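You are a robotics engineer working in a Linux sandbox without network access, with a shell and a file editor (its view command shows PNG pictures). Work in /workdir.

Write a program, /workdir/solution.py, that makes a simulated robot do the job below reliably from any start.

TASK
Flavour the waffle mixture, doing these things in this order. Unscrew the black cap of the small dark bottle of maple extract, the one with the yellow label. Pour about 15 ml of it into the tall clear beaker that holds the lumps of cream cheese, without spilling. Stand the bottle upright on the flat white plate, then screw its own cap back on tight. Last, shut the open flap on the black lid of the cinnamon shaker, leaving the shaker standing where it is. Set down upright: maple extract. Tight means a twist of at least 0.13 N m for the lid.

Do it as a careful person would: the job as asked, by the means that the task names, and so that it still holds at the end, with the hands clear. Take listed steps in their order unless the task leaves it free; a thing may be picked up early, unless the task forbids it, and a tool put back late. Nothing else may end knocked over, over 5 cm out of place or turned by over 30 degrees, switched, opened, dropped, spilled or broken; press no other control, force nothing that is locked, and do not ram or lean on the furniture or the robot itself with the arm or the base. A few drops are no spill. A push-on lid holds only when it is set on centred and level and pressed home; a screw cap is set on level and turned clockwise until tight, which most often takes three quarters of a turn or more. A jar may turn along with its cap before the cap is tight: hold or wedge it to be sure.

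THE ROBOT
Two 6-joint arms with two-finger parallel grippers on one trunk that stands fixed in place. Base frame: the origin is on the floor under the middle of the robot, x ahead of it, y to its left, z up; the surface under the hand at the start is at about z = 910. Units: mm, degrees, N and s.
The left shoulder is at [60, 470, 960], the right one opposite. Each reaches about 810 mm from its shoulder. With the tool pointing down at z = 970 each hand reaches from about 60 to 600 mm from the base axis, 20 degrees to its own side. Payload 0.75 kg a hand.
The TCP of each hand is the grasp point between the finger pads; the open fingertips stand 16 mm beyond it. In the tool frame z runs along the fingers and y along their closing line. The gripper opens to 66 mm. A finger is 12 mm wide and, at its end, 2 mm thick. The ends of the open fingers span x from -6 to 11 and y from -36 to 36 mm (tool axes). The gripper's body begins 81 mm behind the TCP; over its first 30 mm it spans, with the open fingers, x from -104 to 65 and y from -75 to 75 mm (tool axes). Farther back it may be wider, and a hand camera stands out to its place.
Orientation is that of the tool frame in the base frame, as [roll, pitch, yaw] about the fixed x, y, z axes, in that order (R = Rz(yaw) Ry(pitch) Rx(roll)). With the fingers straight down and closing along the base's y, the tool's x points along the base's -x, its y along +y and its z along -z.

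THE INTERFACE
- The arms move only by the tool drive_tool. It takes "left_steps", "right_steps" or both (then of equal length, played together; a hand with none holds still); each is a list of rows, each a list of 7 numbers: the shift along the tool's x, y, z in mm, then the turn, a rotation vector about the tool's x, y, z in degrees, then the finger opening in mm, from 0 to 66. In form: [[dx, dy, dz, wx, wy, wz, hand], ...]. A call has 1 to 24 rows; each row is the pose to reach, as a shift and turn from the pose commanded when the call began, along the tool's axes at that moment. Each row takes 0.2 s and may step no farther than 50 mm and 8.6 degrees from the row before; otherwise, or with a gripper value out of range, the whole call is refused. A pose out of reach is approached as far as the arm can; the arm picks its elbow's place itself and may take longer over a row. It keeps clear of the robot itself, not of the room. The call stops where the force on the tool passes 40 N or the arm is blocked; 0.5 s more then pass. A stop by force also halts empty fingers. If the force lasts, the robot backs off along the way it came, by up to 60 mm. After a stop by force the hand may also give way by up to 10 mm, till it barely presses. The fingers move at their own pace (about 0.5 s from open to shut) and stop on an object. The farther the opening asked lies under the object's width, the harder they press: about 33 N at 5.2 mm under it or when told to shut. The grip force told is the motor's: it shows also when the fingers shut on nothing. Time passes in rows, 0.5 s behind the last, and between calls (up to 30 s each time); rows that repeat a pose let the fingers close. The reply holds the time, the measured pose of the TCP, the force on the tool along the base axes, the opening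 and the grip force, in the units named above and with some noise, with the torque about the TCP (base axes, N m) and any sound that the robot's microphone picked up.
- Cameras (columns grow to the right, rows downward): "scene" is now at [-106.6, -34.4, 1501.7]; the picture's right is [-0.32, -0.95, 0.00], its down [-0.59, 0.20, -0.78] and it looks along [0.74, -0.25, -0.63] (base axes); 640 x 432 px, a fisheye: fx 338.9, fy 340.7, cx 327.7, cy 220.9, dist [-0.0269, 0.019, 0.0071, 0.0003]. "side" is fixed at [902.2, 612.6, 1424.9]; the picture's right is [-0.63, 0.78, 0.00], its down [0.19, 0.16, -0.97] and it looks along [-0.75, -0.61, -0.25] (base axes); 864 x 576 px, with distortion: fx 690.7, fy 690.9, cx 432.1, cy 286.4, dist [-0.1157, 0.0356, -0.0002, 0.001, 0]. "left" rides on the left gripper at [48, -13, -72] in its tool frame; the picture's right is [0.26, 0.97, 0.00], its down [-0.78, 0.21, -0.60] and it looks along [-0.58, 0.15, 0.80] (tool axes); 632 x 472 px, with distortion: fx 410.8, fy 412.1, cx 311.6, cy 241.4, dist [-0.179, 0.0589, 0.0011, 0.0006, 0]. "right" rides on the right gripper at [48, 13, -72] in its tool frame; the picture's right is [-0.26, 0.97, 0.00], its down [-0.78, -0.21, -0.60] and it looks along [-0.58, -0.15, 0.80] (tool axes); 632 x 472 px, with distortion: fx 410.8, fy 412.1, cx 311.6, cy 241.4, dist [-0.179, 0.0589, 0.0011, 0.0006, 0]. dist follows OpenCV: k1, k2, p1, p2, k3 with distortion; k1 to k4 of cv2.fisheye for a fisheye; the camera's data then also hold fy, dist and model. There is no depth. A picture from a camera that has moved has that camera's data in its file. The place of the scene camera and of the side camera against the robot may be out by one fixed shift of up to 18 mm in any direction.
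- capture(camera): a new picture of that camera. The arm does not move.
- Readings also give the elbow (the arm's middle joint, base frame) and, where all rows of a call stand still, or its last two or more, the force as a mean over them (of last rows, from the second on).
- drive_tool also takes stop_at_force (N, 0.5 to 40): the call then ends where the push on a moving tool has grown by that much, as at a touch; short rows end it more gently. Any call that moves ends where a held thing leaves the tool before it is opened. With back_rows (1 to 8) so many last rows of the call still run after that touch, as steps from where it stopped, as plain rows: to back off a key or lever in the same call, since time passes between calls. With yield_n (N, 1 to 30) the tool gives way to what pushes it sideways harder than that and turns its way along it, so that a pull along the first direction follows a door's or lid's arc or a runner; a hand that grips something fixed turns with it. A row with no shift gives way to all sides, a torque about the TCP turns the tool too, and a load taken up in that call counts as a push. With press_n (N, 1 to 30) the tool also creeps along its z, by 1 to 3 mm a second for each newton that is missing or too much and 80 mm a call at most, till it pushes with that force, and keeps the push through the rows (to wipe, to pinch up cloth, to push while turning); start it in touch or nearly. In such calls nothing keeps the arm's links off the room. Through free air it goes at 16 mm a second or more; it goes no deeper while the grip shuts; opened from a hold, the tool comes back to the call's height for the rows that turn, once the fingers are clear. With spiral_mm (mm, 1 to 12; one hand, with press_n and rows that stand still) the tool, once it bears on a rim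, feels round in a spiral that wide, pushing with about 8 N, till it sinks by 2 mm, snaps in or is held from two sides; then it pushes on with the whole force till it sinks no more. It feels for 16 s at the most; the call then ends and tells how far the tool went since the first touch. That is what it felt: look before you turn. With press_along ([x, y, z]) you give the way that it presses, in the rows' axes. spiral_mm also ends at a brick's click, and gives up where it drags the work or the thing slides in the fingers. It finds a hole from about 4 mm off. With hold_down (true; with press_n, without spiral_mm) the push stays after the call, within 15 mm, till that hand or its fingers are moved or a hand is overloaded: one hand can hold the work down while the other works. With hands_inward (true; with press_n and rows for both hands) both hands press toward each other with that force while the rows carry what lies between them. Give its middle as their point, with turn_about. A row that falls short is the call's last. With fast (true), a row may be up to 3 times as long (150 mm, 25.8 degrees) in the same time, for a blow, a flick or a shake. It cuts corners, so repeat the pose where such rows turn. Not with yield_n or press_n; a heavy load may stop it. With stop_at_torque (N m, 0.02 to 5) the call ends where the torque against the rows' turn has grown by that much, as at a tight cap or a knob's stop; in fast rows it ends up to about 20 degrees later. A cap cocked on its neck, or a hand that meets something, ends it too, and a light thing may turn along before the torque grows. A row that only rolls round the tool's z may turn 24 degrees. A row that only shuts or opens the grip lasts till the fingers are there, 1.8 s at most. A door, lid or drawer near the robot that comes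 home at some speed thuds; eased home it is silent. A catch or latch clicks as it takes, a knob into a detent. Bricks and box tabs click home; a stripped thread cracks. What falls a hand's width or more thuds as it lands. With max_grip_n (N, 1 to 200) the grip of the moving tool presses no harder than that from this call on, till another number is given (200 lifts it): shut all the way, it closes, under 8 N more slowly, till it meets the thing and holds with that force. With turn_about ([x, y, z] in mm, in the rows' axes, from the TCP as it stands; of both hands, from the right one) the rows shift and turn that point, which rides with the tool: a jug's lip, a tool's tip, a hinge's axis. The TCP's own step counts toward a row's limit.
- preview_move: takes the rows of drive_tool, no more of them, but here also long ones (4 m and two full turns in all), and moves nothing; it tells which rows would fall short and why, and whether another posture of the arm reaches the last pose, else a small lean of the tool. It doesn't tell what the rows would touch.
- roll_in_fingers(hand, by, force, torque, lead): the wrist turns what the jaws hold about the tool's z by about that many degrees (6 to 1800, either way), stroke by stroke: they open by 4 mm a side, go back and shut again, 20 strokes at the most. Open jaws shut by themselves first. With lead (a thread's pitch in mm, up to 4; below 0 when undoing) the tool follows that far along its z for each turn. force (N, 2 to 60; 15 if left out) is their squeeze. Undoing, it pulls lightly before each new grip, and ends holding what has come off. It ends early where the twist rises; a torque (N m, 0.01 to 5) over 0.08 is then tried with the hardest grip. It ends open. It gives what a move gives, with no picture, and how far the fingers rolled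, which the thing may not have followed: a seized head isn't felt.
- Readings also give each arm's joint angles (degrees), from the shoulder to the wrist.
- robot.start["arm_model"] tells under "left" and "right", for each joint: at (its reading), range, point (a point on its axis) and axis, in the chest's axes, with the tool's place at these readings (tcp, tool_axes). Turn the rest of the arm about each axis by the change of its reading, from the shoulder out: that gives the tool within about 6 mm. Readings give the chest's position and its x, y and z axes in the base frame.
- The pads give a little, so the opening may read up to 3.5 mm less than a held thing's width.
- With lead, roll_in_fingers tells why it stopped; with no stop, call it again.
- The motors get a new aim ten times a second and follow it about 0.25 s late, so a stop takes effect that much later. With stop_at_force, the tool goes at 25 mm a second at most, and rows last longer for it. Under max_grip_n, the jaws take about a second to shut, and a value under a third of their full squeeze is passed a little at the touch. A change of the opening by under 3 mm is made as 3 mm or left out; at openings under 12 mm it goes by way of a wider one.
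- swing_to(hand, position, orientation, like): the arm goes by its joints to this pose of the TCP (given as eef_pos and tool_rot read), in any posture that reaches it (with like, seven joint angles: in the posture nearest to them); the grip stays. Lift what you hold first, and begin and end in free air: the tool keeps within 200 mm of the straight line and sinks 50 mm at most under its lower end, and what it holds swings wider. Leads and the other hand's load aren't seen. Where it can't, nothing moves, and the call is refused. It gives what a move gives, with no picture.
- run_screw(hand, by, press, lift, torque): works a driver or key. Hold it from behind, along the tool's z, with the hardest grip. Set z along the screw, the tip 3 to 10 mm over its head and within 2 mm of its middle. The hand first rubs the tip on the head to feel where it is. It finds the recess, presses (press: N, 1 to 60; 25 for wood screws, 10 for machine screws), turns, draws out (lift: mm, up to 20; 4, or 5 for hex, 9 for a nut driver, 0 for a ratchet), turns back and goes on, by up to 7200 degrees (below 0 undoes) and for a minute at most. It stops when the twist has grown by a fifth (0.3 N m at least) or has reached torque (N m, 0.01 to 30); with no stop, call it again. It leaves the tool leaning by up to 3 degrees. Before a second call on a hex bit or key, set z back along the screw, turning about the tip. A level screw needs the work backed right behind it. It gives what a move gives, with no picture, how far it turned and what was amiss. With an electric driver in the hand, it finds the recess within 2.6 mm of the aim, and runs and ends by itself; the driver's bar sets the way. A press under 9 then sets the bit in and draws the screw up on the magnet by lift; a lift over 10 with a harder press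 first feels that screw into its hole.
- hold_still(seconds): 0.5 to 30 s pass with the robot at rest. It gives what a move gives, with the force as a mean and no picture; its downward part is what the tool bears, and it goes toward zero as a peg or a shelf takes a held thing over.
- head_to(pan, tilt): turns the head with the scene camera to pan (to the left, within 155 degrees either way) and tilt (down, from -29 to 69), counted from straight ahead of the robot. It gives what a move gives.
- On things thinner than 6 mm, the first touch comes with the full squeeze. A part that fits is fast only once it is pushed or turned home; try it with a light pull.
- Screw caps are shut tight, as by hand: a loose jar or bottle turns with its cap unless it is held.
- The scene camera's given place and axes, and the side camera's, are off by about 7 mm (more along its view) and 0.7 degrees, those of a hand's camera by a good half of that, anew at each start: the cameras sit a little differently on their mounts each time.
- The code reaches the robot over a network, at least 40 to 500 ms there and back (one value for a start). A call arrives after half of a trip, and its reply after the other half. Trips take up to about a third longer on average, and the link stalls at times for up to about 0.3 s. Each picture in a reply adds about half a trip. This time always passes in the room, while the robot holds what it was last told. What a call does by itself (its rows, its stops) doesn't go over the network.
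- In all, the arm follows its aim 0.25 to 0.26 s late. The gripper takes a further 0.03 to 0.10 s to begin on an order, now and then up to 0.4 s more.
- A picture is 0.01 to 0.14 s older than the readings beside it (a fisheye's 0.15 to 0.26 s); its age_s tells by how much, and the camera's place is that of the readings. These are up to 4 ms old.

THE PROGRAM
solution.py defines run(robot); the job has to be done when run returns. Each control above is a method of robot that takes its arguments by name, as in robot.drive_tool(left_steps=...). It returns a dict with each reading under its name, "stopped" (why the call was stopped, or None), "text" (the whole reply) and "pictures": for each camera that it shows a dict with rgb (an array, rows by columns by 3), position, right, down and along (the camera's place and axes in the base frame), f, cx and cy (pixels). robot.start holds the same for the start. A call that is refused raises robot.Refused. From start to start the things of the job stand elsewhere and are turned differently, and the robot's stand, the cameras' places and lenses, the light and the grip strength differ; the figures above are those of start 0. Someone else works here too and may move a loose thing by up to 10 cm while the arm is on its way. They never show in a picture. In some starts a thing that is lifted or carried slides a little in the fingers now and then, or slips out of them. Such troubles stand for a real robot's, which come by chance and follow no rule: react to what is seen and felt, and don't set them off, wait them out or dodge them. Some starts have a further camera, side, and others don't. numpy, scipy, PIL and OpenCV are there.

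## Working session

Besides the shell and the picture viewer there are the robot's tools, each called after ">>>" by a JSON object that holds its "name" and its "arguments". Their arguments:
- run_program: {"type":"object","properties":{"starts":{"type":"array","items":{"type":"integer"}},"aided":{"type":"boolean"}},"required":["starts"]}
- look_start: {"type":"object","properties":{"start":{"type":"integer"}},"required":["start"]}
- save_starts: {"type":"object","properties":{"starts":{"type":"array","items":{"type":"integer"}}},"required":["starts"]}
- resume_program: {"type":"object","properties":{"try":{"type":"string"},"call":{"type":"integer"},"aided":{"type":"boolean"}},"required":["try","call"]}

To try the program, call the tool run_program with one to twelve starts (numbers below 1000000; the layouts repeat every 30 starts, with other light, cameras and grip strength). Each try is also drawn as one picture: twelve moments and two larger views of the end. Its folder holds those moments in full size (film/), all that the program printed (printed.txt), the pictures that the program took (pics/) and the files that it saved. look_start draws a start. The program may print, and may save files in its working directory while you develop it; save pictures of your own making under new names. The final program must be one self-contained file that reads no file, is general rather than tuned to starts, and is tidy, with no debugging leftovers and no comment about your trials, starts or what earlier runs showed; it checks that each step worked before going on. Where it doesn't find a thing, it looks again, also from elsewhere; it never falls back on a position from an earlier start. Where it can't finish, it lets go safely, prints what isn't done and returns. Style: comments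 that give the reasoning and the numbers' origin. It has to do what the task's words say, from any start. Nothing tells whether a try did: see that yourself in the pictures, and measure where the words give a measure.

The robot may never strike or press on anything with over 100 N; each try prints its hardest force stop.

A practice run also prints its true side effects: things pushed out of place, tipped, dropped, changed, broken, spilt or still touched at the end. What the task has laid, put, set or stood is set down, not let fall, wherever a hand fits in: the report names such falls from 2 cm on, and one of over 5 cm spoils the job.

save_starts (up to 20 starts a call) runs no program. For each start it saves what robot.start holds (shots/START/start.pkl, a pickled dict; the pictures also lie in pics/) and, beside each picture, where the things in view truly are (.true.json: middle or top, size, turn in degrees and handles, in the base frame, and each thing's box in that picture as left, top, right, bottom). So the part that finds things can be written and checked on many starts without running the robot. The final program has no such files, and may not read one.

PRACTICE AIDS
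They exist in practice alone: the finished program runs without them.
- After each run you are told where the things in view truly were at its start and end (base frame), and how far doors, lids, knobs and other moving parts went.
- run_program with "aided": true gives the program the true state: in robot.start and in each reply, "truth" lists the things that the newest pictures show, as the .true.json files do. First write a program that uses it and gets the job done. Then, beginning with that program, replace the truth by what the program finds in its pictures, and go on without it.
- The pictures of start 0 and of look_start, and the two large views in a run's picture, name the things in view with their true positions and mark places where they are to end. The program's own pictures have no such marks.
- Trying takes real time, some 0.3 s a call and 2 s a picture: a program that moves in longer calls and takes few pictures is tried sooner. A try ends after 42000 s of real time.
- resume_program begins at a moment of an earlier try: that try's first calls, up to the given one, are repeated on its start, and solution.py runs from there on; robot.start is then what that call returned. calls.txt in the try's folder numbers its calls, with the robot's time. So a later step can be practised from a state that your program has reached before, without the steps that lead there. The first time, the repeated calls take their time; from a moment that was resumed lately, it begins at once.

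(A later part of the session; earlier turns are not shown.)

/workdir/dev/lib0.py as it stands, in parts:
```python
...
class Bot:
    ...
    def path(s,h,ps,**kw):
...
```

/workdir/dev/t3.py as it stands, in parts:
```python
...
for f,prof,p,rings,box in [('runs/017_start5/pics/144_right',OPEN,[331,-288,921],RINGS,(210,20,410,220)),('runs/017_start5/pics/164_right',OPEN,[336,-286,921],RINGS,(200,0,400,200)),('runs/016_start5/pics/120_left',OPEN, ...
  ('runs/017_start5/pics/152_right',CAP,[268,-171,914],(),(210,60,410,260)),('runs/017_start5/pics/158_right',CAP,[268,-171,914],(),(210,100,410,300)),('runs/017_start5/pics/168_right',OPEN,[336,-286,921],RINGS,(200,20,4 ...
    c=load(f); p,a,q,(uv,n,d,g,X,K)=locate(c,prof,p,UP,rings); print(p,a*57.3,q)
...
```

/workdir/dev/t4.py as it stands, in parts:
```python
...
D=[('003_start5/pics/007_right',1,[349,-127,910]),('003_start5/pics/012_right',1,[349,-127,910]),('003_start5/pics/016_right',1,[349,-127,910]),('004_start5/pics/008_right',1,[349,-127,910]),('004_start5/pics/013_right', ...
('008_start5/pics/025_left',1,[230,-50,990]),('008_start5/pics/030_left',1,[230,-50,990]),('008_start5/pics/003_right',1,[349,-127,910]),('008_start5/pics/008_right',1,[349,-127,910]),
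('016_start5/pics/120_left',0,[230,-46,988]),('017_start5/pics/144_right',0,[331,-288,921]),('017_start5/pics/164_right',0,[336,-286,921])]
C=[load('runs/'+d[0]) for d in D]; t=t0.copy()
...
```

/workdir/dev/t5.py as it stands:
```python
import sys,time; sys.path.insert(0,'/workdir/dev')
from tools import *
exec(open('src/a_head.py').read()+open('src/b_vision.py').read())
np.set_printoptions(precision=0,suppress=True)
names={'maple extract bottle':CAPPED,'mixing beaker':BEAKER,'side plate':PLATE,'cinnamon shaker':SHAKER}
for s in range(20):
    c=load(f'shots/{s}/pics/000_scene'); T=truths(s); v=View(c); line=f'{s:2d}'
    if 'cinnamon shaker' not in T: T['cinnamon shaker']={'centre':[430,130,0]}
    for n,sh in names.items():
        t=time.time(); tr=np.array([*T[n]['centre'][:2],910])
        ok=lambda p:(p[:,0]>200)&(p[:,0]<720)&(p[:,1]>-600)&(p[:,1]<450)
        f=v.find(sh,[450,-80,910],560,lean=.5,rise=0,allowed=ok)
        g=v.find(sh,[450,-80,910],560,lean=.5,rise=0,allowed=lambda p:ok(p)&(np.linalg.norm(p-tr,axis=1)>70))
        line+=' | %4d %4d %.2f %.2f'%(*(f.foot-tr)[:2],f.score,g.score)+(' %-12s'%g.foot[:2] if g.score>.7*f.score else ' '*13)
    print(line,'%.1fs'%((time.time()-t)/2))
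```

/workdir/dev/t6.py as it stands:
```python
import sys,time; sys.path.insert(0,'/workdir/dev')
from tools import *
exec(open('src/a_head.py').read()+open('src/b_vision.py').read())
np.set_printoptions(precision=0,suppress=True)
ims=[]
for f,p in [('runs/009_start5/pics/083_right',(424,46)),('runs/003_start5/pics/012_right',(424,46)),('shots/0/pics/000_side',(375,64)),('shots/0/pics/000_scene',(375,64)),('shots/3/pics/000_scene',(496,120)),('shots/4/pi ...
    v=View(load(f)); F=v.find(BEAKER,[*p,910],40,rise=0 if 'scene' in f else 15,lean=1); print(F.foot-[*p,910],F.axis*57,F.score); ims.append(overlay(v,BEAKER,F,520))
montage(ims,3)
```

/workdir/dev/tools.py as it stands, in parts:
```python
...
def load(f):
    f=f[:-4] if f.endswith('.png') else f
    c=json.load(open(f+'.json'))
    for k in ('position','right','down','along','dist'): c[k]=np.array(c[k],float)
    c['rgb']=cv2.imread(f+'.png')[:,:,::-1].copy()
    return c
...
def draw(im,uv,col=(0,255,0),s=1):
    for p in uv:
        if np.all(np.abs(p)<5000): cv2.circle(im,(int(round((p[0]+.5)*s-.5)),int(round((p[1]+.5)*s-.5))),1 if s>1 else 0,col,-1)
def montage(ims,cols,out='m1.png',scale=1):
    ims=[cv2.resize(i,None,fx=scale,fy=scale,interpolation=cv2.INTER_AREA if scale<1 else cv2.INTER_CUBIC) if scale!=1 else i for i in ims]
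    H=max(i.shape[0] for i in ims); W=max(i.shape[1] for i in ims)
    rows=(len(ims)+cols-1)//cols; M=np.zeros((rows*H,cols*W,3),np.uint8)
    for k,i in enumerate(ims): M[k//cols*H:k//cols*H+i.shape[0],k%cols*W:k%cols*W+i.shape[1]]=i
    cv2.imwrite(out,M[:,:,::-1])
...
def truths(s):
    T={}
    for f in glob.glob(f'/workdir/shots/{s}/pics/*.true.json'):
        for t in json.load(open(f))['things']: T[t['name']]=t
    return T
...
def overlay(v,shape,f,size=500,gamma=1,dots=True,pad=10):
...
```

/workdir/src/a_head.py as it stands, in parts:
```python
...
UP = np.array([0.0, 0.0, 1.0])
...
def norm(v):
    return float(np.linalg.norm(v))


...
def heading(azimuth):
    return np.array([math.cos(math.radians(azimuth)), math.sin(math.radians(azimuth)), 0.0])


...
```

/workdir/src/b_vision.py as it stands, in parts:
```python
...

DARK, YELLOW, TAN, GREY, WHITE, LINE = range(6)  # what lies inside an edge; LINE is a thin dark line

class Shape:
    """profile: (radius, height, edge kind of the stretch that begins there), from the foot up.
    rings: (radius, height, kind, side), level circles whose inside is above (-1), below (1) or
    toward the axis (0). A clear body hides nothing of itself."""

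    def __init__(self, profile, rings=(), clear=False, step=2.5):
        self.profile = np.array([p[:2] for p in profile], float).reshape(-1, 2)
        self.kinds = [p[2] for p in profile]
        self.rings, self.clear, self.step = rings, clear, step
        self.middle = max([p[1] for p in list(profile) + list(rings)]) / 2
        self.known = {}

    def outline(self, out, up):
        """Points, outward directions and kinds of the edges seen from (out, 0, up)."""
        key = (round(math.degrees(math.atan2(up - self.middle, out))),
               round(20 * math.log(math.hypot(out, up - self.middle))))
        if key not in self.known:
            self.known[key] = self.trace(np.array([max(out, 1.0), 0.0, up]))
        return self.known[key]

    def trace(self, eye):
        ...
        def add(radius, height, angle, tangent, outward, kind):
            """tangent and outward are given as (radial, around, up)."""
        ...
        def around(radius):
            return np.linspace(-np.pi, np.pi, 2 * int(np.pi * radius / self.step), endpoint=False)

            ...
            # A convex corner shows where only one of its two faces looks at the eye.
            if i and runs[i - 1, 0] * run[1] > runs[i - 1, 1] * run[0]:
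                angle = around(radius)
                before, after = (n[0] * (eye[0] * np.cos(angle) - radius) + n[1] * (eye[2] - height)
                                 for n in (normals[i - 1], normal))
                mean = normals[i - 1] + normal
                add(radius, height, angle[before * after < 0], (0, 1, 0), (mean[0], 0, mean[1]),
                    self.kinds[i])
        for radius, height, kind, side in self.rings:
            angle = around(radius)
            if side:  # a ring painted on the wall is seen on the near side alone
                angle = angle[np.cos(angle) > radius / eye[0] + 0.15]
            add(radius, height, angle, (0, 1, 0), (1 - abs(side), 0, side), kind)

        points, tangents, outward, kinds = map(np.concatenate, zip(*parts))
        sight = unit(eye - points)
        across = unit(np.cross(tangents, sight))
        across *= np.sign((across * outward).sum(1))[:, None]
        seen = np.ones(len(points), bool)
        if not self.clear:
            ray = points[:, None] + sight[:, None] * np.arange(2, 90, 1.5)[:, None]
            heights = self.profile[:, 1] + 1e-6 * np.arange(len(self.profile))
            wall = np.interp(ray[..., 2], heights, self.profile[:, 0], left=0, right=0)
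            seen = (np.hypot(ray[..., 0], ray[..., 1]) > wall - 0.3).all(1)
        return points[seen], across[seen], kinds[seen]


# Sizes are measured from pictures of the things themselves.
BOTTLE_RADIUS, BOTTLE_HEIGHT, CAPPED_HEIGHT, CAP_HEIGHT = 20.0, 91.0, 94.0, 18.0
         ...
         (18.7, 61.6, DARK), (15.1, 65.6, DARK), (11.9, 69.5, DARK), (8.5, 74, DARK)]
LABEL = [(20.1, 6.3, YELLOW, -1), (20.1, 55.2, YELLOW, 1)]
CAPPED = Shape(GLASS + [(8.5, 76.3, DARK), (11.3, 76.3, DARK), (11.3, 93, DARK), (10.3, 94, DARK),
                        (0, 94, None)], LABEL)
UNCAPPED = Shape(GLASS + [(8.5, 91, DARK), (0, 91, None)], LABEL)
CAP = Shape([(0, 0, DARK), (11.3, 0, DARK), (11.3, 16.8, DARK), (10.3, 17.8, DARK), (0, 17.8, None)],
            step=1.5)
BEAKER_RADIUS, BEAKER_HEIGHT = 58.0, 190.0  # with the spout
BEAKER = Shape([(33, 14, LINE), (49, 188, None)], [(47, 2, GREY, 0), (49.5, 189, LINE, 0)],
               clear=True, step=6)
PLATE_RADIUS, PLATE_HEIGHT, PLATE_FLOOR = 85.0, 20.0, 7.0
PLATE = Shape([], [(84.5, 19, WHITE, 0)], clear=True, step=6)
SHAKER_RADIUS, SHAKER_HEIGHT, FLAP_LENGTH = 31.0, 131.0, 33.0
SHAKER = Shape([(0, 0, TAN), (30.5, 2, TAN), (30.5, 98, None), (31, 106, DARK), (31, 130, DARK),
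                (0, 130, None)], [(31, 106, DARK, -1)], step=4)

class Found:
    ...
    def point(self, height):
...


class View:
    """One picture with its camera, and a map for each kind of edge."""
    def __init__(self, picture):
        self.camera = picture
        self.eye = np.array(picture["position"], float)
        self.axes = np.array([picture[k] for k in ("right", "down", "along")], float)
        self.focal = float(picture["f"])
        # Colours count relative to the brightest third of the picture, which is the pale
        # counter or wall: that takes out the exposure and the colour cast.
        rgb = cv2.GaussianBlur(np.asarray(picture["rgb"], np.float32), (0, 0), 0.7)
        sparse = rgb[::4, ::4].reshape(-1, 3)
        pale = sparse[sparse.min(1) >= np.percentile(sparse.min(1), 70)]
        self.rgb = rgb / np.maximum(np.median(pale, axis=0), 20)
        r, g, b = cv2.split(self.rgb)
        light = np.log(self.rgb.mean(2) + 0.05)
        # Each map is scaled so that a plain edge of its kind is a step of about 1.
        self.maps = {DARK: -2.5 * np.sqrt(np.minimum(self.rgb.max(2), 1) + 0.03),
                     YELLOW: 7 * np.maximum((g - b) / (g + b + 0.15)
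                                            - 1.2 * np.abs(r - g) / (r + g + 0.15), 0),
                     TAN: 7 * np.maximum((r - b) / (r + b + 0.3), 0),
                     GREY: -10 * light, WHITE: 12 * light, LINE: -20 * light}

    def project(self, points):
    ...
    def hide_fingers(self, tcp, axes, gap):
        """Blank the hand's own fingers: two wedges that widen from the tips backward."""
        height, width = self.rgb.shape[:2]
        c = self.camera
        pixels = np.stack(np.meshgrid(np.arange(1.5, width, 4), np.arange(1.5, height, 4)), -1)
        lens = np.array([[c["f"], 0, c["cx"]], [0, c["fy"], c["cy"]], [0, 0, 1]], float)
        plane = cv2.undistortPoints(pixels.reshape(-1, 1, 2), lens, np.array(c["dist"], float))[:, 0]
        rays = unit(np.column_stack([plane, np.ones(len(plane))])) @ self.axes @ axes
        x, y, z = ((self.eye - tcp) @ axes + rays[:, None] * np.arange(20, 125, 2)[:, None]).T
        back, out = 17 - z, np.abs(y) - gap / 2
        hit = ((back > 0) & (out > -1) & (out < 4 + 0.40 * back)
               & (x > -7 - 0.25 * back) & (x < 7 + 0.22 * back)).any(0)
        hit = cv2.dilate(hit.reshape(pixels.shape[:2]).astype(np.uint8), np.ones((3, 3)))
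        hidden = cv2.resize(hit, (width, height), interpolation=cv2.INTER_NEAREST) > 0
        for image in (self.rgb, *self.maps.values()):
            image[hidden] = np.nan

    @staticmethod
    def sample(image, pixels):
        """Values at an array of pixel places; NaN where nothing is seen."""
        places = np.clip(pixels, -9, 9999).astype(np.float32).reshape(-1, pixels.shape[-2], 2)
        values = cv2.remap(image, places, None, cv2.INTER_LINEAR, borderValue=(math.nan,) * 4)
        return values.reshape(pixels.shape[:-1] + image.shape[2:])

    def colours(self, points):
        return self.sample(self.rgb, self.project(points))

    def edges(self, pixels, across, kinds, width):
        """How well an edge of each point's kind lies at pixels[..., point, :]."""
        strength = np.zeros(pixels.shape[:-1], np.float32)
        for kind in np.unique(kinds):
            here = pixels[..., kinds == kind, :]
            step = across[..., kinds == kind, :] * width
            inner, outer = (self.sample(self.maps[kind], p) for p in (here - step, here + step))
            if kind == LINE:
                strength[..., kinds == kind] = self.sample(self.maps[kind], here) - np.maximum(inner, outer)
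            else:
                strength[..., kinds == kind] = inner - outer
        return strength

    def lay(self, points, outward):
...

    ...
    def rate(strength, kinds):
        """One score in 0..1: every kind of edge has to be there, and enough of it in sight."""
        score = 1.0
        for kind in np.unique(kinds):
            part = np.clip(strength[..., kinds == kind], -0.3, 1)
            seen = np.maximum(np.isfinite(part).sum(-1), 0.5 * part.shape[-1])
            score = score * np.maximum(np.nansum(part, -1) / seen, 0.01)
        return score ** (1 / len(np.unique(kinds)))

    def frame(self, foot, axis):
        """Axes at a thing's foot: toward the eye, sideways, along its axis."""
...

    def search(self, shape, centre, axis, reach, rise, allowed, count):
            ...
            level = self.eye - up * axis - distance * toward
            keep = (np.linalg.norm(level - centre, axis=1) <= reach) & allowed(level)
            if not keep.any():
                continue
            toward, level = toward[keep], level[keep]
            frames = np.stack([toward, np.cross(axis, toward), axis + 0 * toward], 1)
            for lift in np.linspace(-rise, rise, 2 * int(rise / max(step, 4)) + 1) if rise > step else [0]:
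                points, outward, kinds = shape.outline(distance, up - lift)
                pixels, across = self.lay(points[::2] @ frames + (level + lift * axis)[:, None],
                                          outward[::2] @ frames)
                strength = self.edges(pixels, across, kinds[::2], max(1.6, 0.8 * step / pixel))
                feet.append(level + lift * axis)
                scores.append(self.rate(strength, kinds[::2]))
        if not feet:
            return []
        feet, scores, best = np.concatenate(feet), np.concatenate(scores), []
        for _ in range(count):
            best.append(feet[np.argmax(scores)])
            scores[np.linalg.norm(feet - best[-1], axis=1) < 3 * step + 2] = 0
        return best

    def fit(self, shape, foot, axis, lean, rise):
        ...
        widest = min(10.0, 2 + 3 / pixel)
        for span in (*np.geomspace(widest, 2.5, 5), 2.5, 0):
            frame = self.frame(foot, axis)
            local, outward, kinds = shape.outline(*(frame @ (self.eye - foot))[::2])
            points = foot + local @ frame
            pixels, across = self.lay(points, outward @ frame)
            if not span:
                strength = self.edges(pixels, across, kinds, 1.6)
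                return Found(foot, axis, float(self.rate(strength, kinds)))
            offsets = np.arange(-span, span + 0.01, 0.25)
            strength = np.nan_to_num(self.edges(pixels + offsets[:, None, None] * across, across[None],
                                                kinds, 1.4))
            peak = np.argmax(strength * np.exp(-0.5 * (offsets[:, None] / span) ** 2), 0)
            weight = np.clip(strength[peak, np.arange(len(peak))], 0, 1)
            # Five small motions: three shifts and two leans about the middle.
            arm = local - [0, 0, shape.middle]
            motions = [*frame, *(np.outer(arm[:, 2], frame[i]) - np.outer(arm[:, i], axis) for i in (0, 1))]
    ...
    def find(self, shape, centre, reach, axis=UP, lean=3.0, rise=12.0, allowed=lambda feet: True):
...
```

View /workdir/m1.png

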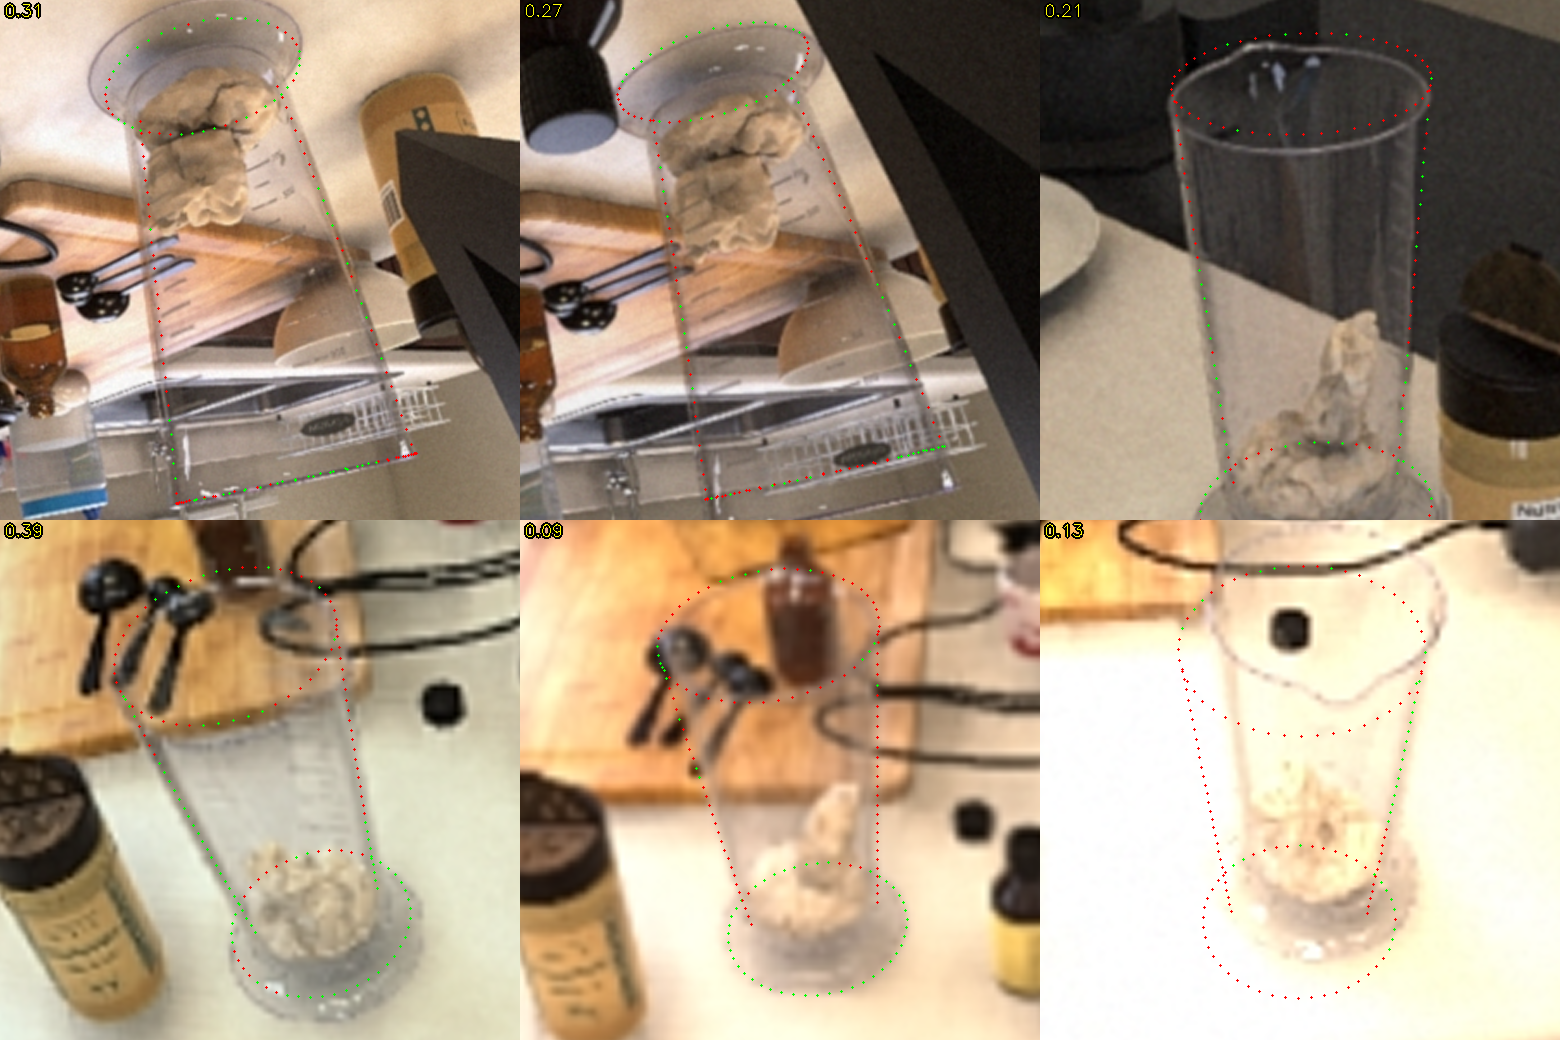

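```bash
cd /workdir; python3 - <<'E'
s=open('src/b_vision.py').read()
s=s.replace('''DARK, YELLOW, TAN, GREY, WHITE, LINE = range(6)  # what lies inside an edge; LINE is a thin dark line''','''DARK, YELLOW, TAN, GREY, GLASSY, WHITE = range(6)  # what lies on the inner side of an edge''')
s=s.replace('''    rings: (radius, height, kind, side), level circles whose inside is above (-1), below (1) or
    toward the axis (0). A clear body hides nothing of itself."""

    def __init__(self, profile, rings=(), clear=False, step=2.5):''','''    rings: (radius, height, kind, side, arc), level circles whose inner side is above (-1), below
    (1) or toward the axis (0), seen within arc degrees of their nearest point.
    filling: rates what lies inside the outline, from 0 to 1."""

    def __init__(self, profile, rings=(), step=2.5, filling=None):''')
s=s.replace("self.rings, self.clear, self.step = rings, clear, step","self.rings, self.step, self.filling = rings, step, filling")
s=s.replace('''        for radius, height, kind, side in self.rings:
            angle = around(radius)
            if side:  # a ring painted on the wall is seen on the near side alone
                angle = angle[np.cos(angle) > radius / eye[0] + 0.15]
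            add(radius, height, angle, (0, 1, 0), (1 - abs(side), 0, side), kind)
''','''        for radius, height, kind, side, arc in self.rings:
            angle = around(radius)
            add(radius, height, angle[np.abs(angle) <= math.radians(arc)], (0, 1, 0),
                (1 - abs(side), 0, side), kind)
''')
s=s.replace("        if not self.clear:\n","        if len(self.profile):  # drop what the body itself hides\n")
s=s.replace("LABEL = [(20.1, 6.3, YELLOW, -1), (20.1, 55.2, YELLOW, 1)]","LABEL = [(20.1, 6.3, YELLOW, -1, 65), (20.1, 55.2, YELLOW, 1, 65)]")
s=s.replace('''BEAKER = Shape([(33, 14, LINE), (49, 188, None)], [(47, 2, GREY, 0), (49.5, 189, LINE, 0)],
               clear=True, step=6)''','''BEAKER = Shape([(35.5, 25, GLASSY), (43, 115, None)], [(50, 1, GREY, 0, 110)], 4, holds_cheese)''')
s=s.replace("PLATE = Shape([], [(84.5, 19, WHITE, 0)], clear=True, step=6)","PLATE = Shape([], [(84.5, 19, WHITE, 0, 180)], 6, is_blank)")
s=s.replace("[(31, 106, DARK, -1)]","[(31, 106, DARK, -1, 65)]")
s=s.replace('''# Sizes are measured from''','''def ring(radius, height, angles):
    return np.array([heading(a) * radius + UP * height for a in angles])


def middle_of(values):
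    """The median along the last axis, with unseen values counted as low."""
    return np.median(np.nan_to_num(values, nan=-9), -1)


def holds_cheese(view, place):
    """Pale, warm lumps fill the lowest 40 mm of the beaker, over its cold grey foot."""
    lumps = place(np.vstack([ring(12, 28, range(0, 360, 60)), ring(18, 22, (-50, 0, 50))]))
    foot = place(ring(41, 4, range(-60, 61, 20)))
    warmer = middle_of(view.at(view.warmth, lumps)) + middle_of(-view.at(view.warmth, foot))
    pale = middle_of(view.at(view.light, lumps))
    return np.clip(warmer / 0.04, 0.1, 1) * np.clip((pale - 0.25) / 0.2, 0.1, 1)


def is_blank(view, place):
    """The plate is as pale as the counter all over."""
    points = place(np.vstack([ring(35, 8, range(0, 360, 45)), ring(70, 15, range(0, 360, 20))]))
    pale = (view.at(view.light, points) > 0.7) & (view.at(view.warmth, points) < 0.08)
    return np.clip(pale.mean(-1) / 0.7, 0.1, 1)


# Sizes are measured from''')
s=s.replace('''        light = np.log(self.rgb.mean(2) + 0.05)
''','''        self.light, self.warmth = self.rgb.mean(2), (r - b) / (r + b + 0.3)
        # Faint edges are sought among pale things alone, or any cord would outshine them.
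        faint = np.where(self.light > 0.3, np.log(self.light + 0.05), np.nan).astype(np.float32)
''')
s=s.replace('''                     TAN: 7 * np.maximum((r - b) / (r + b + 0.3), 0),
                     GREY: -10 * light, WHITE: 12 * light, LINE: -20 * light}''','''                     TAN: 7 * self.warmth, GREY: -8 * faint, GLASSY: -12 * faint, WHITE: 10 * faint}''')
s=s.replace("for image in (self.rgb, *self.maps.values()):","for image in (self.rgb, self.light, self.warmth, *self.maps.values()):")
s=s.replace('''    def colours(self, points):
        return self.sample(self.rgb, self.project(points))''','''    def at(self, image, points):
        return self.sample(image, self.project(points))''')
s=s.replace('''            inner, outer = (self.sample(self.maps[kind], p) for p in (here - step, here + step))
            if kind == LINE:
                strength[..., kinds == kind] = self.sample(self.maps[kind], here) - np.maximum(inner, outer)
            else:
                strength[..., kinds == kind] = inner - outer
''','''            strength[..., kinds == kind] = (self.sample(self.maps[kind], here - step)
                                            - self.sample(self.maps[kind], here + step))
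''')
s=s.replace('''    @staticmethod
    def rate(strength, kinds):
        """One score in 0..1: every kind of edge has to be there, and enough of it in sight."""
        score = 1.0
''','''    def rate(self, shape, place, strength, kinds):
        """One score in 0..1: every kind of edge has to be there, and enough of it in sight."""
        score = 1.0
''')
s=s.replace("        return score ** (1 / len(np.unique(kinds)))","        return score ** (1 / len(np.unique(kinds))) * (shape.filling(self, place) if shape.filling else 1)")
s=s.replace('''                pixels, across = self.lay(points[::2] @ frames + (level + lift * axis)[:, None],
                                          outward[::2] @ frames)
                strength = self.edges(pixels, across, kinds[::2], max(1.6, 0.8 * step / pixel))
                feet.append(level + lift * axis)
                scores.append(self.rate(strength, kinds[::2]))''','''                feet.append(level + lift * axis)

                def place(local):
                    return local @ frames + feet[-1][:, None]

                pixels, across = self.lay(place(points[::2]), outward[::2] @ frames)
                strength = self.edges(pixels, across, kinds[::2], max(1.6, 0.8 * step / pixel))
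                scores.append(self.rate(shape, place, strength, kinds[::2]))''')
s=s.replace("float(self.rate(strength, kinds)))","float(self.rate(shape, lambda p: foot + p @ frame, strength, kinds)))")
open('src/b_vision.py','w').write(s)
E
sed -i 's/T\[.cinnamon shaker.\]={.centre.:\[430,130,0\]}/T["cinnamon shaker"]={"centre":[480,80,0]}/' dev/t5.py; python3 dev/t5.py; python3 dev/t6.py
```

```text
 0 |    8  -18 0.59 0.18              |    7  -13 0.96 0.67              |    4  -18 0.99 0.68              |   11  -14 0.83 0.24              0.5s
 1 |  -25   -2 0.41 0.18              |  -25   -4 0.86 0.63 [635. -57.]  |  -20    3 0.83 0.67 [725. 297.]  |  -20   -7 0.78 0.22              0.5s
 2 |   -5  -12 0.60 0.20              |   -6  -14 0.87 0.59              |   -4  -18 0.92 0.66 [656. 422.]  |    0   -6 0.83 0.23              0.3s
 3 |  -31    4 0.57 0.18              |  -34    0 0.79 0.71 [599. 156.]  |  -28   13 0.84 0.59 [ 702. -550.] |  -22   -1 0.76 0.27              0.4s
 4 |   20    0 0.55 0.21              |   21    2 0.70 0.46              |   22    0 0.82 0.50              |   19    5 0.91 0.36              0.4s
 5 |  -18   10 0.55 0.19              |  -24    5 0.86 0.63 [554.  48.]  |  -13   17 0.73 0.61 [630. 418.]  |  -15    1 0.76 0.29              0.4s
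 6 |  -15    3 0.55 0.20              |  -10   -7 0.96 0.62              |  277 -284 0.68 0.68 [ 667. -597.] |  -19  -15 0.70 0.27              0.4s
 7 |  -18    5 0.55 0.16              |  -17    0 0.95 0.68 [669. 128.]  |  -17    6 1.00 0.60              |  -15    1 0.81 0.24              0.3s
 8 |   -5    0 0.44 0.18              |   -6    3 0.79 0.67 [669.  49.]  |   -4    4 0.91 0.68 [636. 413.]  |   -1   -2 0.78 0.30              0.4s
 9 |    5   16 0.63 0.18              |    4   15 0.61 0.42              |   12   15 0.95 0.62              |    4   14 0.86 0.28              0.3s
10 |   -7  -15 0.54 0.21              |  -13  -17 0.76 0.50              |  -10  -14 0.85 0.53              |   -2  -17 0.86 0.25              0.4s
11 |   -1    3 0.60 0.14              |   -3   -1 0.86 0.46              |    0    4 0.89 0.58              |    0    3 0.83 0.32              0.4s
12 |  -11   -2 0.55 0.15              |    5   -9 0.82 0.69 [604. -13.]  |   -8    0 0.92 0.59              |   -7   -6 0.82 0.21              0.4s
13 |  -10    1 0.59 0.19              |  -13    1 0.93 0.57              |   -9    6 0.87 0.57              |  -12   -8 0.74 0.26              0.2s
14 |  -17    6 0.57 0.18              |  -11    6 0.94 0.62              |  -18   11 0.94 0.60              |  -10    1 0.81 0.21              0.3s
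15 |   -8    4 0.51 0.19              |   -4    2 0.86 0.46              |   -8    6 0.90 0.55              |    0    3 0.87 0.27              0.3s
16 |  -21    1 0.56 0.14              |  -23   -4 0.96 0.60              |  -14    0 1.00 0.62              |  -24   -1 0.72 0.26              0.4s
17 |   -5    2 0.65 0.23              |   -3    2 0.88 0.57              |   -5    5 1.00 0.62              |   -3    0 0.83 0.25              0.4s
18 |    3    9 0.61 0.18              |    0   15 0.90 0.66 [566.  63.]  |    8    7 0.96 0.62              |    4   13 0.80 0.29              0.4s
19 |   -8    5 0.56 0.15              |  -12    3 0.96 0.53              |   -3   13 0.95 0.57              |   -8    5 0.78 0.33              0.4s
[-10.  -7.  12.] [-1.  0. 57.] 0.8789594242070018
[-11. -16.  16.] [-1.  1. 57.] 0.9006092160259516
[11.  0.  7.] [-0.  0. 57.] 0.8639452532127125
[  7. -13.   0.] [ 0. -0. 57.] 0.9556396324331449
[-34.   0.  -0.] [ 0. -0. 57.] 0.7855847058748157
[21.  3. -0.] [ 0.  0. 57.] 0.7103691387830513
```

View /workdir/m1.png

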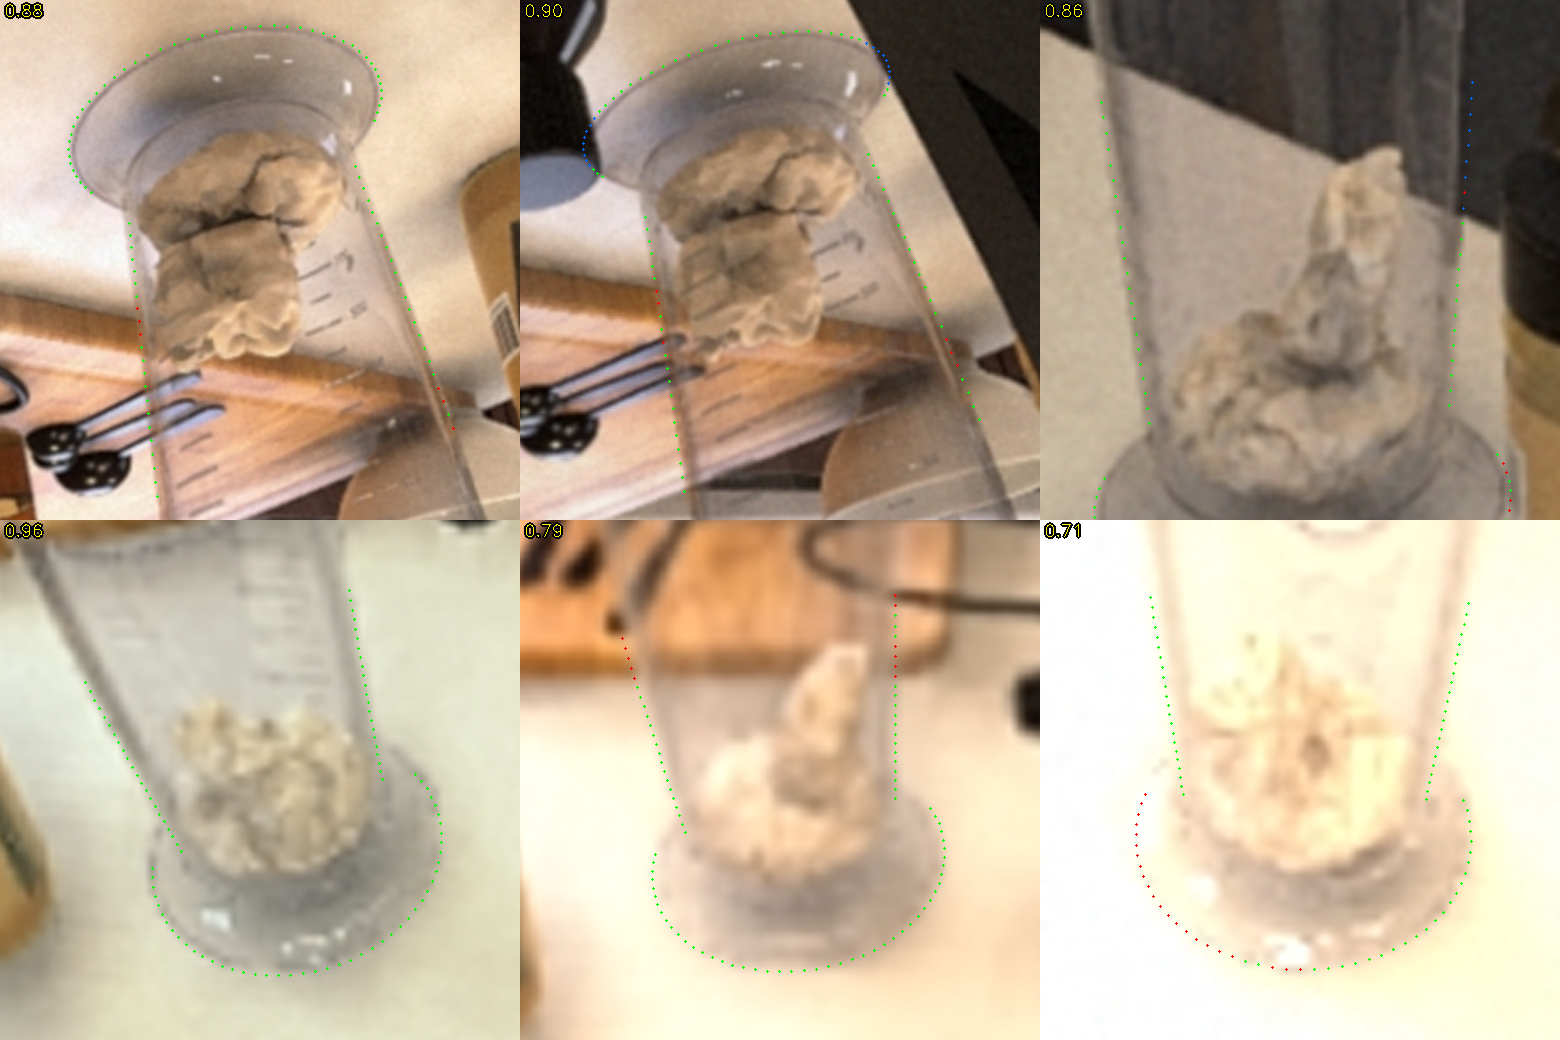

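```bash
cd /workdir; cat > dev/t7.py <<'E'
import sys,time; sys.path.insert(0,'/workdir/dev')
from tools import *
exec(open('src/a_head.py').read()+open('src/b_vision.py').read())
np.set_printoptions(precision=0,suppress=True)
ims=[]
for s,n,sh in [(6,'side plate',PLATE),(5,'side plate',PLATE),(3,'side plate',PLATE),(3,'mixing beaker',BEAKER),(9,'mixing beaker',BEAKER),(12,'mixing beaker',BEAKER)]:
    c=load(f'shots/{s}/pics/000_scene'); T=truths(s); v=View(c); tr=np.array([*T[n]['centre'][:2],910])
    ok=lambda p:(p[:,0]>200)&(p[:,0]<720)&(p[:,1]>-600)&(p[:,1]<450)
    f=v.find(sh,tr,50,lean=.5,rise=0)
    g=v.find(sh,[450,-80,910],560,lean=.5,rise=0,allowed=lambda p:ok(p)&(np.linalg.norm(p-tr,axis=1)>70))
    ims+=[overlay(v,sh,f,380),overlay(v,sh,g,380)]
montage(ims,4)
E
python3 dev/t7.py
```

```text
(no output)
```

View /workdir/m1.png

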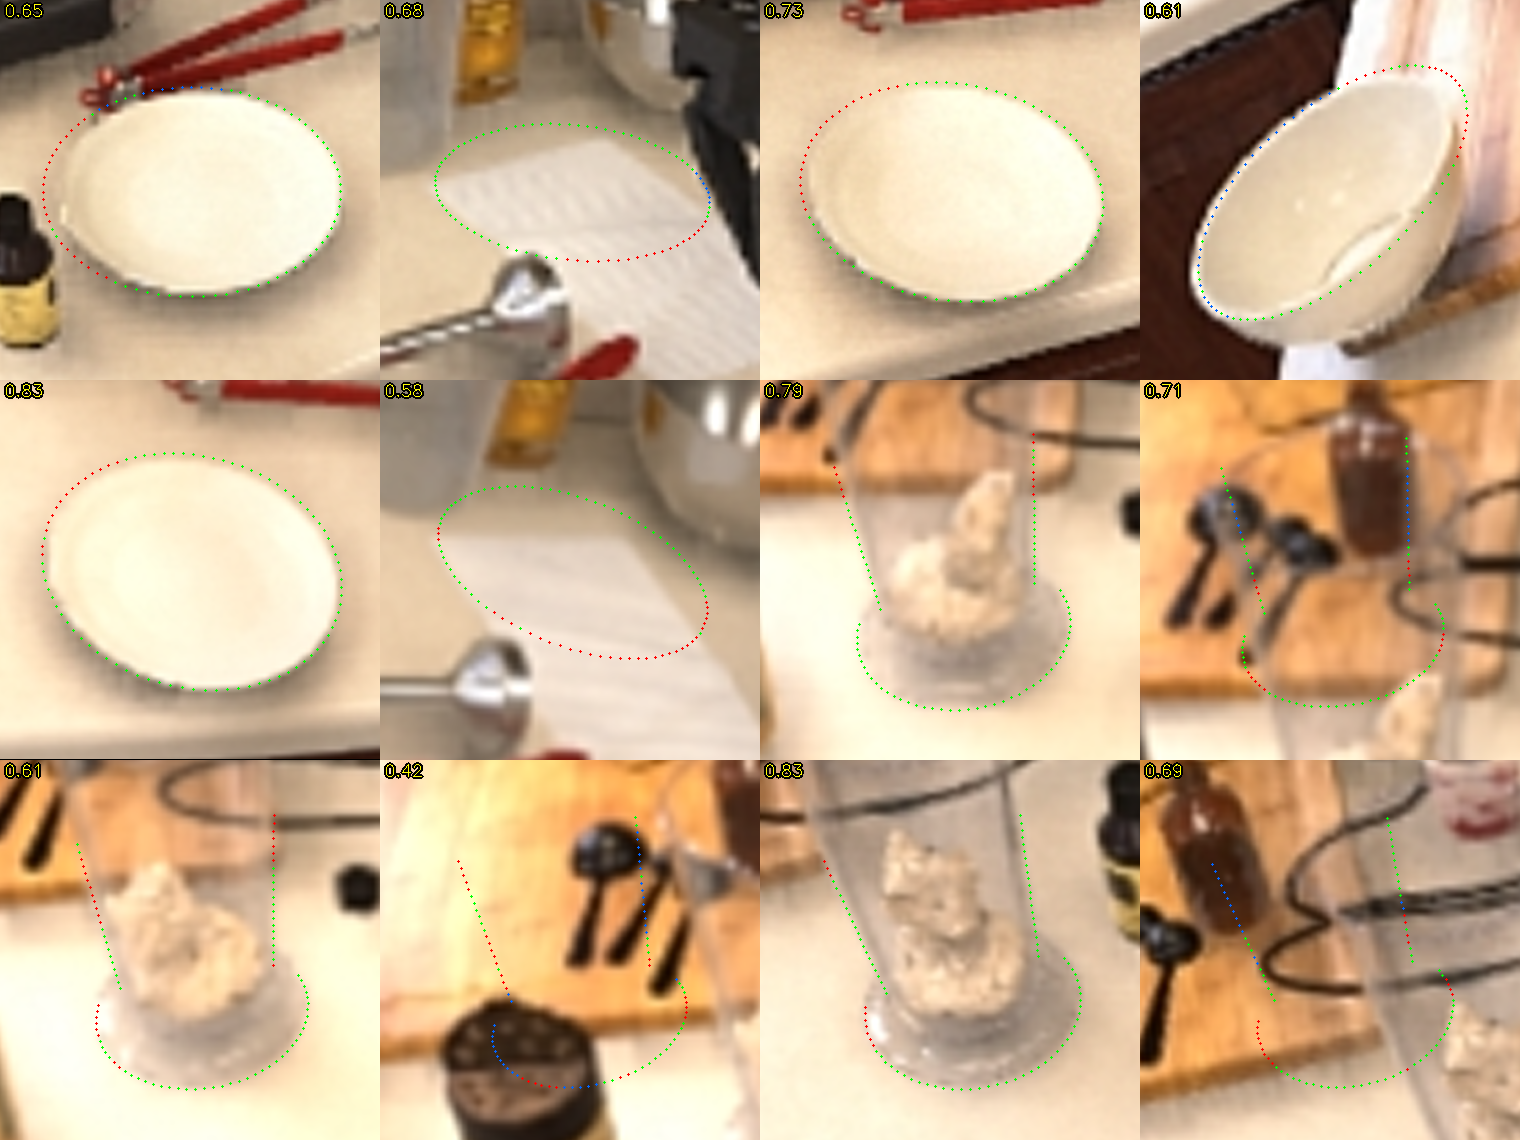

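```bash
cd /workdir; python3 - <<'E'
s=open('src/b_vision.py').read()
a=s.index('def holds_cheese'); b=s.index('# Sizes are measured from')
s=s[:a]+'''def ramp(value, bad, good):
    return np.clip((value - bad) / (good - bad), 0.1, 1)


def holds_cheese(view, place):
    """Pale, slightly warm lumps fill the lowest 40 mm of the beaker, over its cold grey foot.
    The wooden board is far warmer than either."""
    lumps = place(np.vstack([ring(12, 28, range(0, 360, 60)), ring(18, 22, (-50, 0, 50))]))
    foot = place(ring(41, 4, range(-60, 61, 20)))
    warmth = np.nan_to_num(view.at(view.warmth, lumps))
    warmer = middle_of(warmth) + middle_of(-view.at(view.warmth, foot))
    return (ramp(warmer, 0, 0.04) * ramp(np.sort(warmth)[..., -3], 0.2, 0.14)
            * ramp(middle_of(view.at(view.light, lumps)), 0.25, 0.45))


def is_plate(view, place):
    """The plate is pale all over, and its near rim casts a shadow, which a paper does not."""
    face = place(np.vstack([ring(35, 8, range(0, 360, 45)), ring(70, 15, range(0, 360, 20))]))
    pale = (view.at(view.light, face) > 0.7) & (view.at(view.warmth, face) < 0.08)
    rim, under = (view.at(view.light, place(ring(radius, 19, range(-50, 51, 10)))) for radius in (76, 91))
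    return ramp(pale.mean(-1), 0, 0.7) * ramp(middle_of(1 - under / (rim + 0.01)), 0, 0.12)


'''+s[b:]
s=s.replace("[(84.5, 19, WHITE, 0, 180)], 6, is_blank","[(83.5, 19, WHITE, 0, 180)], 6, is_plate")
s=s.replace("np.clip(strength[..., kinds == kind], -0.3, 1)","np.clip(strength[..., kinds == kind], -0.5, 1)")
open('src/b_vision.py','w').write(s)
E
python3 dev/t5.py | sed 's/   */  /g'
```

```text
 0 |  8  -18 0.59 0.18  |  7  -13 0.96 0.59  |  3  -18 0.97 0.65  |  11  -14 0.83 0.24  0.4s
 1 |  -25  -2 0.41 0.18  |  -25  -4 0.85 0.38  |  -21  3 0.83 0.48  |  -20  -7 0.78 0.22  0.3s
 2 |  -5  -12 0.60 0.20  |  -6  -14 0.86 0.45  |  -5  -18 0.85 0.64 [656. 423.]  |  0  -6 0.83 0.23  0.4s
 3 |  -31  4 0.57 0.18  |  -34  0 0.77 0.20  |  -29  13 0.93 0.52  |  -22  -1 0.76 0.27  0.4s
 4 |  20  0 0.55 0.20  |  21  2 0.70 0.33  |  22  1 0.75 0.30  |  19  5 0.91 0.36  0.3s
 5 |  -18  10 0.55 0.19  |  -24  5 0.86 0.65 [553.  46.]  |  -14  16 0.84 0.56  |  -15  1 0.76 0.28  0.4s
 6 |  -15  3 0.55 0.20  |  -10  -7 0.96 0.38  |  -13  12 0.72 0.51 [612. 390.]  |  -19  -15 0.70 0.27  0.4s
 7 |  -18  5 0.55 0.16  |  -17  0 0.95 0.54  |  -17  6 1.00 0.60  |  -15  1 0.81 0.24  0.4s
 8 |  -5  0 0.44 0.17  |  -6  3 0.78 0.57 [556.  35.]  |  -5  4 0.95 0.69 [636. 413.]  |  -1  -2 0.78 0.30  0.4s
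 9 |  5  16 0.63 0.18  |  4  15 0.57 0.41 [725. -90.]  |  11  15 0.94 0.63  |  4  14 0.86 0.28  0.2s
10 |  -7  -15 0.54 0.20  |  -13  -17 0.74 0.47  |  -11  -14 0.85 0.55  |  -2  -17 0.86 0.25  0.3s
11 |  -1  3 0.60 0.13  |  -3  -2 0.85 0.42  |  0  4 0.89 0.44  |  0  3 0.83 0.32  0.4s
12 |  -11  -2 0.55 0.15  |  -12  -7 0.82 0.39  |  -9  -1 0.94 0.53  |  -7  -6 0.82 0.20  0.4s
13 |  -10  1 0.59 0.18  |  -13  1 0.93 0.56  |  -10  5 0.93 0.52  |  -12  -8 0.74 0.26  0.4s
14 |  -17  6 0.57 0.18  |  -11  6 0.94 0.47  |  -18  11 0.95 0.57  |  -10  1 0.81 0.20  0.4s
15 |  -8  4 0.51 0.19  |  -4  2 0.86 0.29  |  -8  6 0.90 0.53  |  0  3 0.87 0.26  0.4s
16 |  -21  1 0.56 0.14  |  -23  -4 0.96 0.52  |  -14  0 1.00 0.64  |  -24  -1 0.72 0.25  0.2s
17 |  -5  2 0.65 0.22  |  -3  2 0.87 0.29  |  -6  6 1.00 0.61  |  -3  0 0.83 0.22  0.2s
18 |  3  9 0.61 0.17  |  0  15 0.90 0.64 [566.  63.]  |  7  7 0.95 0.60  |  4  13 0.80 0.29  0.2s
19 |  -8  5 0.56 0.15  |  -12  3 0.96 0.28  |  -4  13 0.96 0.53  |  -8  5 0.78 0.33  0.3s
```

```bash
cd /workdir; python3 - <<'E'
s=open('src/b_vision.py').read()
s=s.replace('''    return (ramp(warmer, 0, 0.04) * ramp(np.sort(warmth)[..., -3], 0.2, 0.14)
''','''    beside = np.nan_to_num(view.at(view.warmth, place(ring(60, 0, range(-105, 106, 15)))))
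    return (ramp(warmer, 0, 0.04) * ramp(np.sort(warmth)[..., -3], 0.2, 0.14)
            * ramp((beside < 0.08).mean(-1), 0.4, 0.9)
''')
open('src/b_vision.py','w').write(s)
E
python3 dev/t5.py | cut -d'|' -f3 | sed 's/   */  /g' | tr '\n' '|'; cat >> dev/tools.py <<'E'
def handpose(c,side):
    # tool pose from the camera's nominal mounting
    s=1 if side=='right' else -1
    A=np.array([[-.26*s,.966,0],[-.776,-.208*s,-.596],[-.576,-.154*s,.803]]); U,_,V=np.linalg.svd(A); A=U@V
    R=np.array([c['right'],c['down'],c['along']]).T@A
    return c['position']-R@np.array([48,13*s,-72.]),R
E
cat > dev/t8.py <<'E'
import sys,time; sys.path.insert(0,'/workdir/dev')
from tools import *
exec(open('src/a_head.py').read()+open('src/b_vision.py').read())
np.set_printoptions(precision=1,suppress=True)
ims=[]
D=[('008_start5/pics/008_right',CAPPED,[349,-127,910],66),('008_start5/pics/014_right',CAPPED,[349,-127,910],21.5),('008_start5/pics/030_left',CAPPED,[230,-50,990],66),('008_start5/pics/036_left',CAPPED,[230,-50,990],35.6),
('016_start5/pics/101_left',UNCAPPED,[230,-46,988],35.6),('016_start5/pics/114_right',UNCAPPED,[230,-46,988],66),('016_start5/pics/125_right',UNCAPPED,[328,-287,936],16.3),('017_start5/pics/164_right',UNCAPPED,[336,-286,921],21.3),('017_start5/pics/168_right',UNCAPPED,[336,-286,921],21.3),
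('017_start5/pics/158_right',CAP,[268,-171,914],21.5),('019_start5/pics/008_left',SHAKER,[380,180,910],66),('019_start5/pics/055_left',SHAKER,[380,180,910],0)]
for f,sh,p,gap in D:
    c=load('runs/'+f); v=View(c); v.hide_fingers(*handpose(c,f.split('_')[-1]),gap); t=time.time()
    F=v.find(sh,p,25); print(f,F.foot,F.axis*57.3,'%.2f %.2fs'%(F.score,time.time()-t))
    im=((c['rgb']/255.)**.6*255).astype(np.uint8); m=np.isnan(v.light).astype(np.uint8); cv2.drawContours(im,cv2.findContours(m,cv2.RETR_LIST,cv2.CHAIN_APPROX_NONE)[0],-1,(0,255,255),1)
    fr=v.frame(F.foot,F.axis); X,N,K=sh.outline(*(fr@(v.eye-F.foot))[::2]); uv,n=v.lay(F.foot+X@fr,N@fr); st=v.edges(uv,n,K,1.6)
    draw(im,uv[st>.4],(0,255,0),1.001); draw(im,uv[st<=.4],(255,0,0),1.001); ims.append(im)
montage(ims,4,scale=.62)
E
python3 dev/t8.py
```

```text
  7  -13 0.96 0.47  |  -25  -4 0.85 0.38  |  -6  -14 0.86 0.45  |  -34  0 0.77 0.38  |  21  2 0.70 0.26  |  -24  5 0.86 0.48  |  -10  -7 0.96 0.41  |  -17  0 0.95 0.50  |  -6  3 0.73 0.63 [557.  51.]  |  4  15 0.57 0.41 [725. -90.]  |  -13  -17 0.74 0.47  |  -3  -2 0.85 0.39  |  -12  -7 0.82 0.39  |  -13  1 0.93 0.50  |  -11  6 0.94 0.47  |  -4  2 0.86 0.29  |  -23  -4 0.96 0.48  |  -3  2 0.87 0.26  |  0  15 0.90 0.51  |  -12  3 0.96 0.17  |008_start5/pics/008_right [ 352.6 -129.5  917.9] [-1.9  0.4 57.3] 0.25 0.43s
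008_start5/pics/014_right [ 350.2 -128.5  918.9] [-1.2 -0.7 57.3] 0.12 0.55s
008_start5/pics/030_left [233.  -59.7 997.4] [ 1.8  2.3 57.2] 0.29 0.57s
008_start5/pics/036_left [232.7 -57.7 996.1] [ 1.5  0.3 57.3] 0.19 0.69s
016_start5/pics/101_left [238.8 -59.6 993.6] [ 2.  -1.8 57.2] 0.15 0.71s
016_start5/pics/114_right [229.  -46.9 990.9] [-2.5 -2.5 57.2] 0.26 0.52s
016_start5/pics/125_right [ 330.9 -289.2  936.6] [-3.4 -2.1 57.2] 0.20 0.30s
017_start5/pics/164_right [ 337.3 -285.3  924.4] [-1.4  1.6 57.3] 0.23 0.51s
017_start5/pics/168_right [ 337.2 -284.2  926. ] [-1.3  1.2 57.3] 0.15 0.56s
017_start5/pics/158_right [ 281.5 -157.8  894.6] [-0.   0.3 57.3] 0.33 0.46s
019_start5/pics/008_left [385.  179.3 905.5] [-0.3  0.3 57.3] 0.41 0.36s
019_start5/pics/055_left [385.3 181.5 908.1] [-0.7 -0.5 57.3] 0.28 0.48s
```

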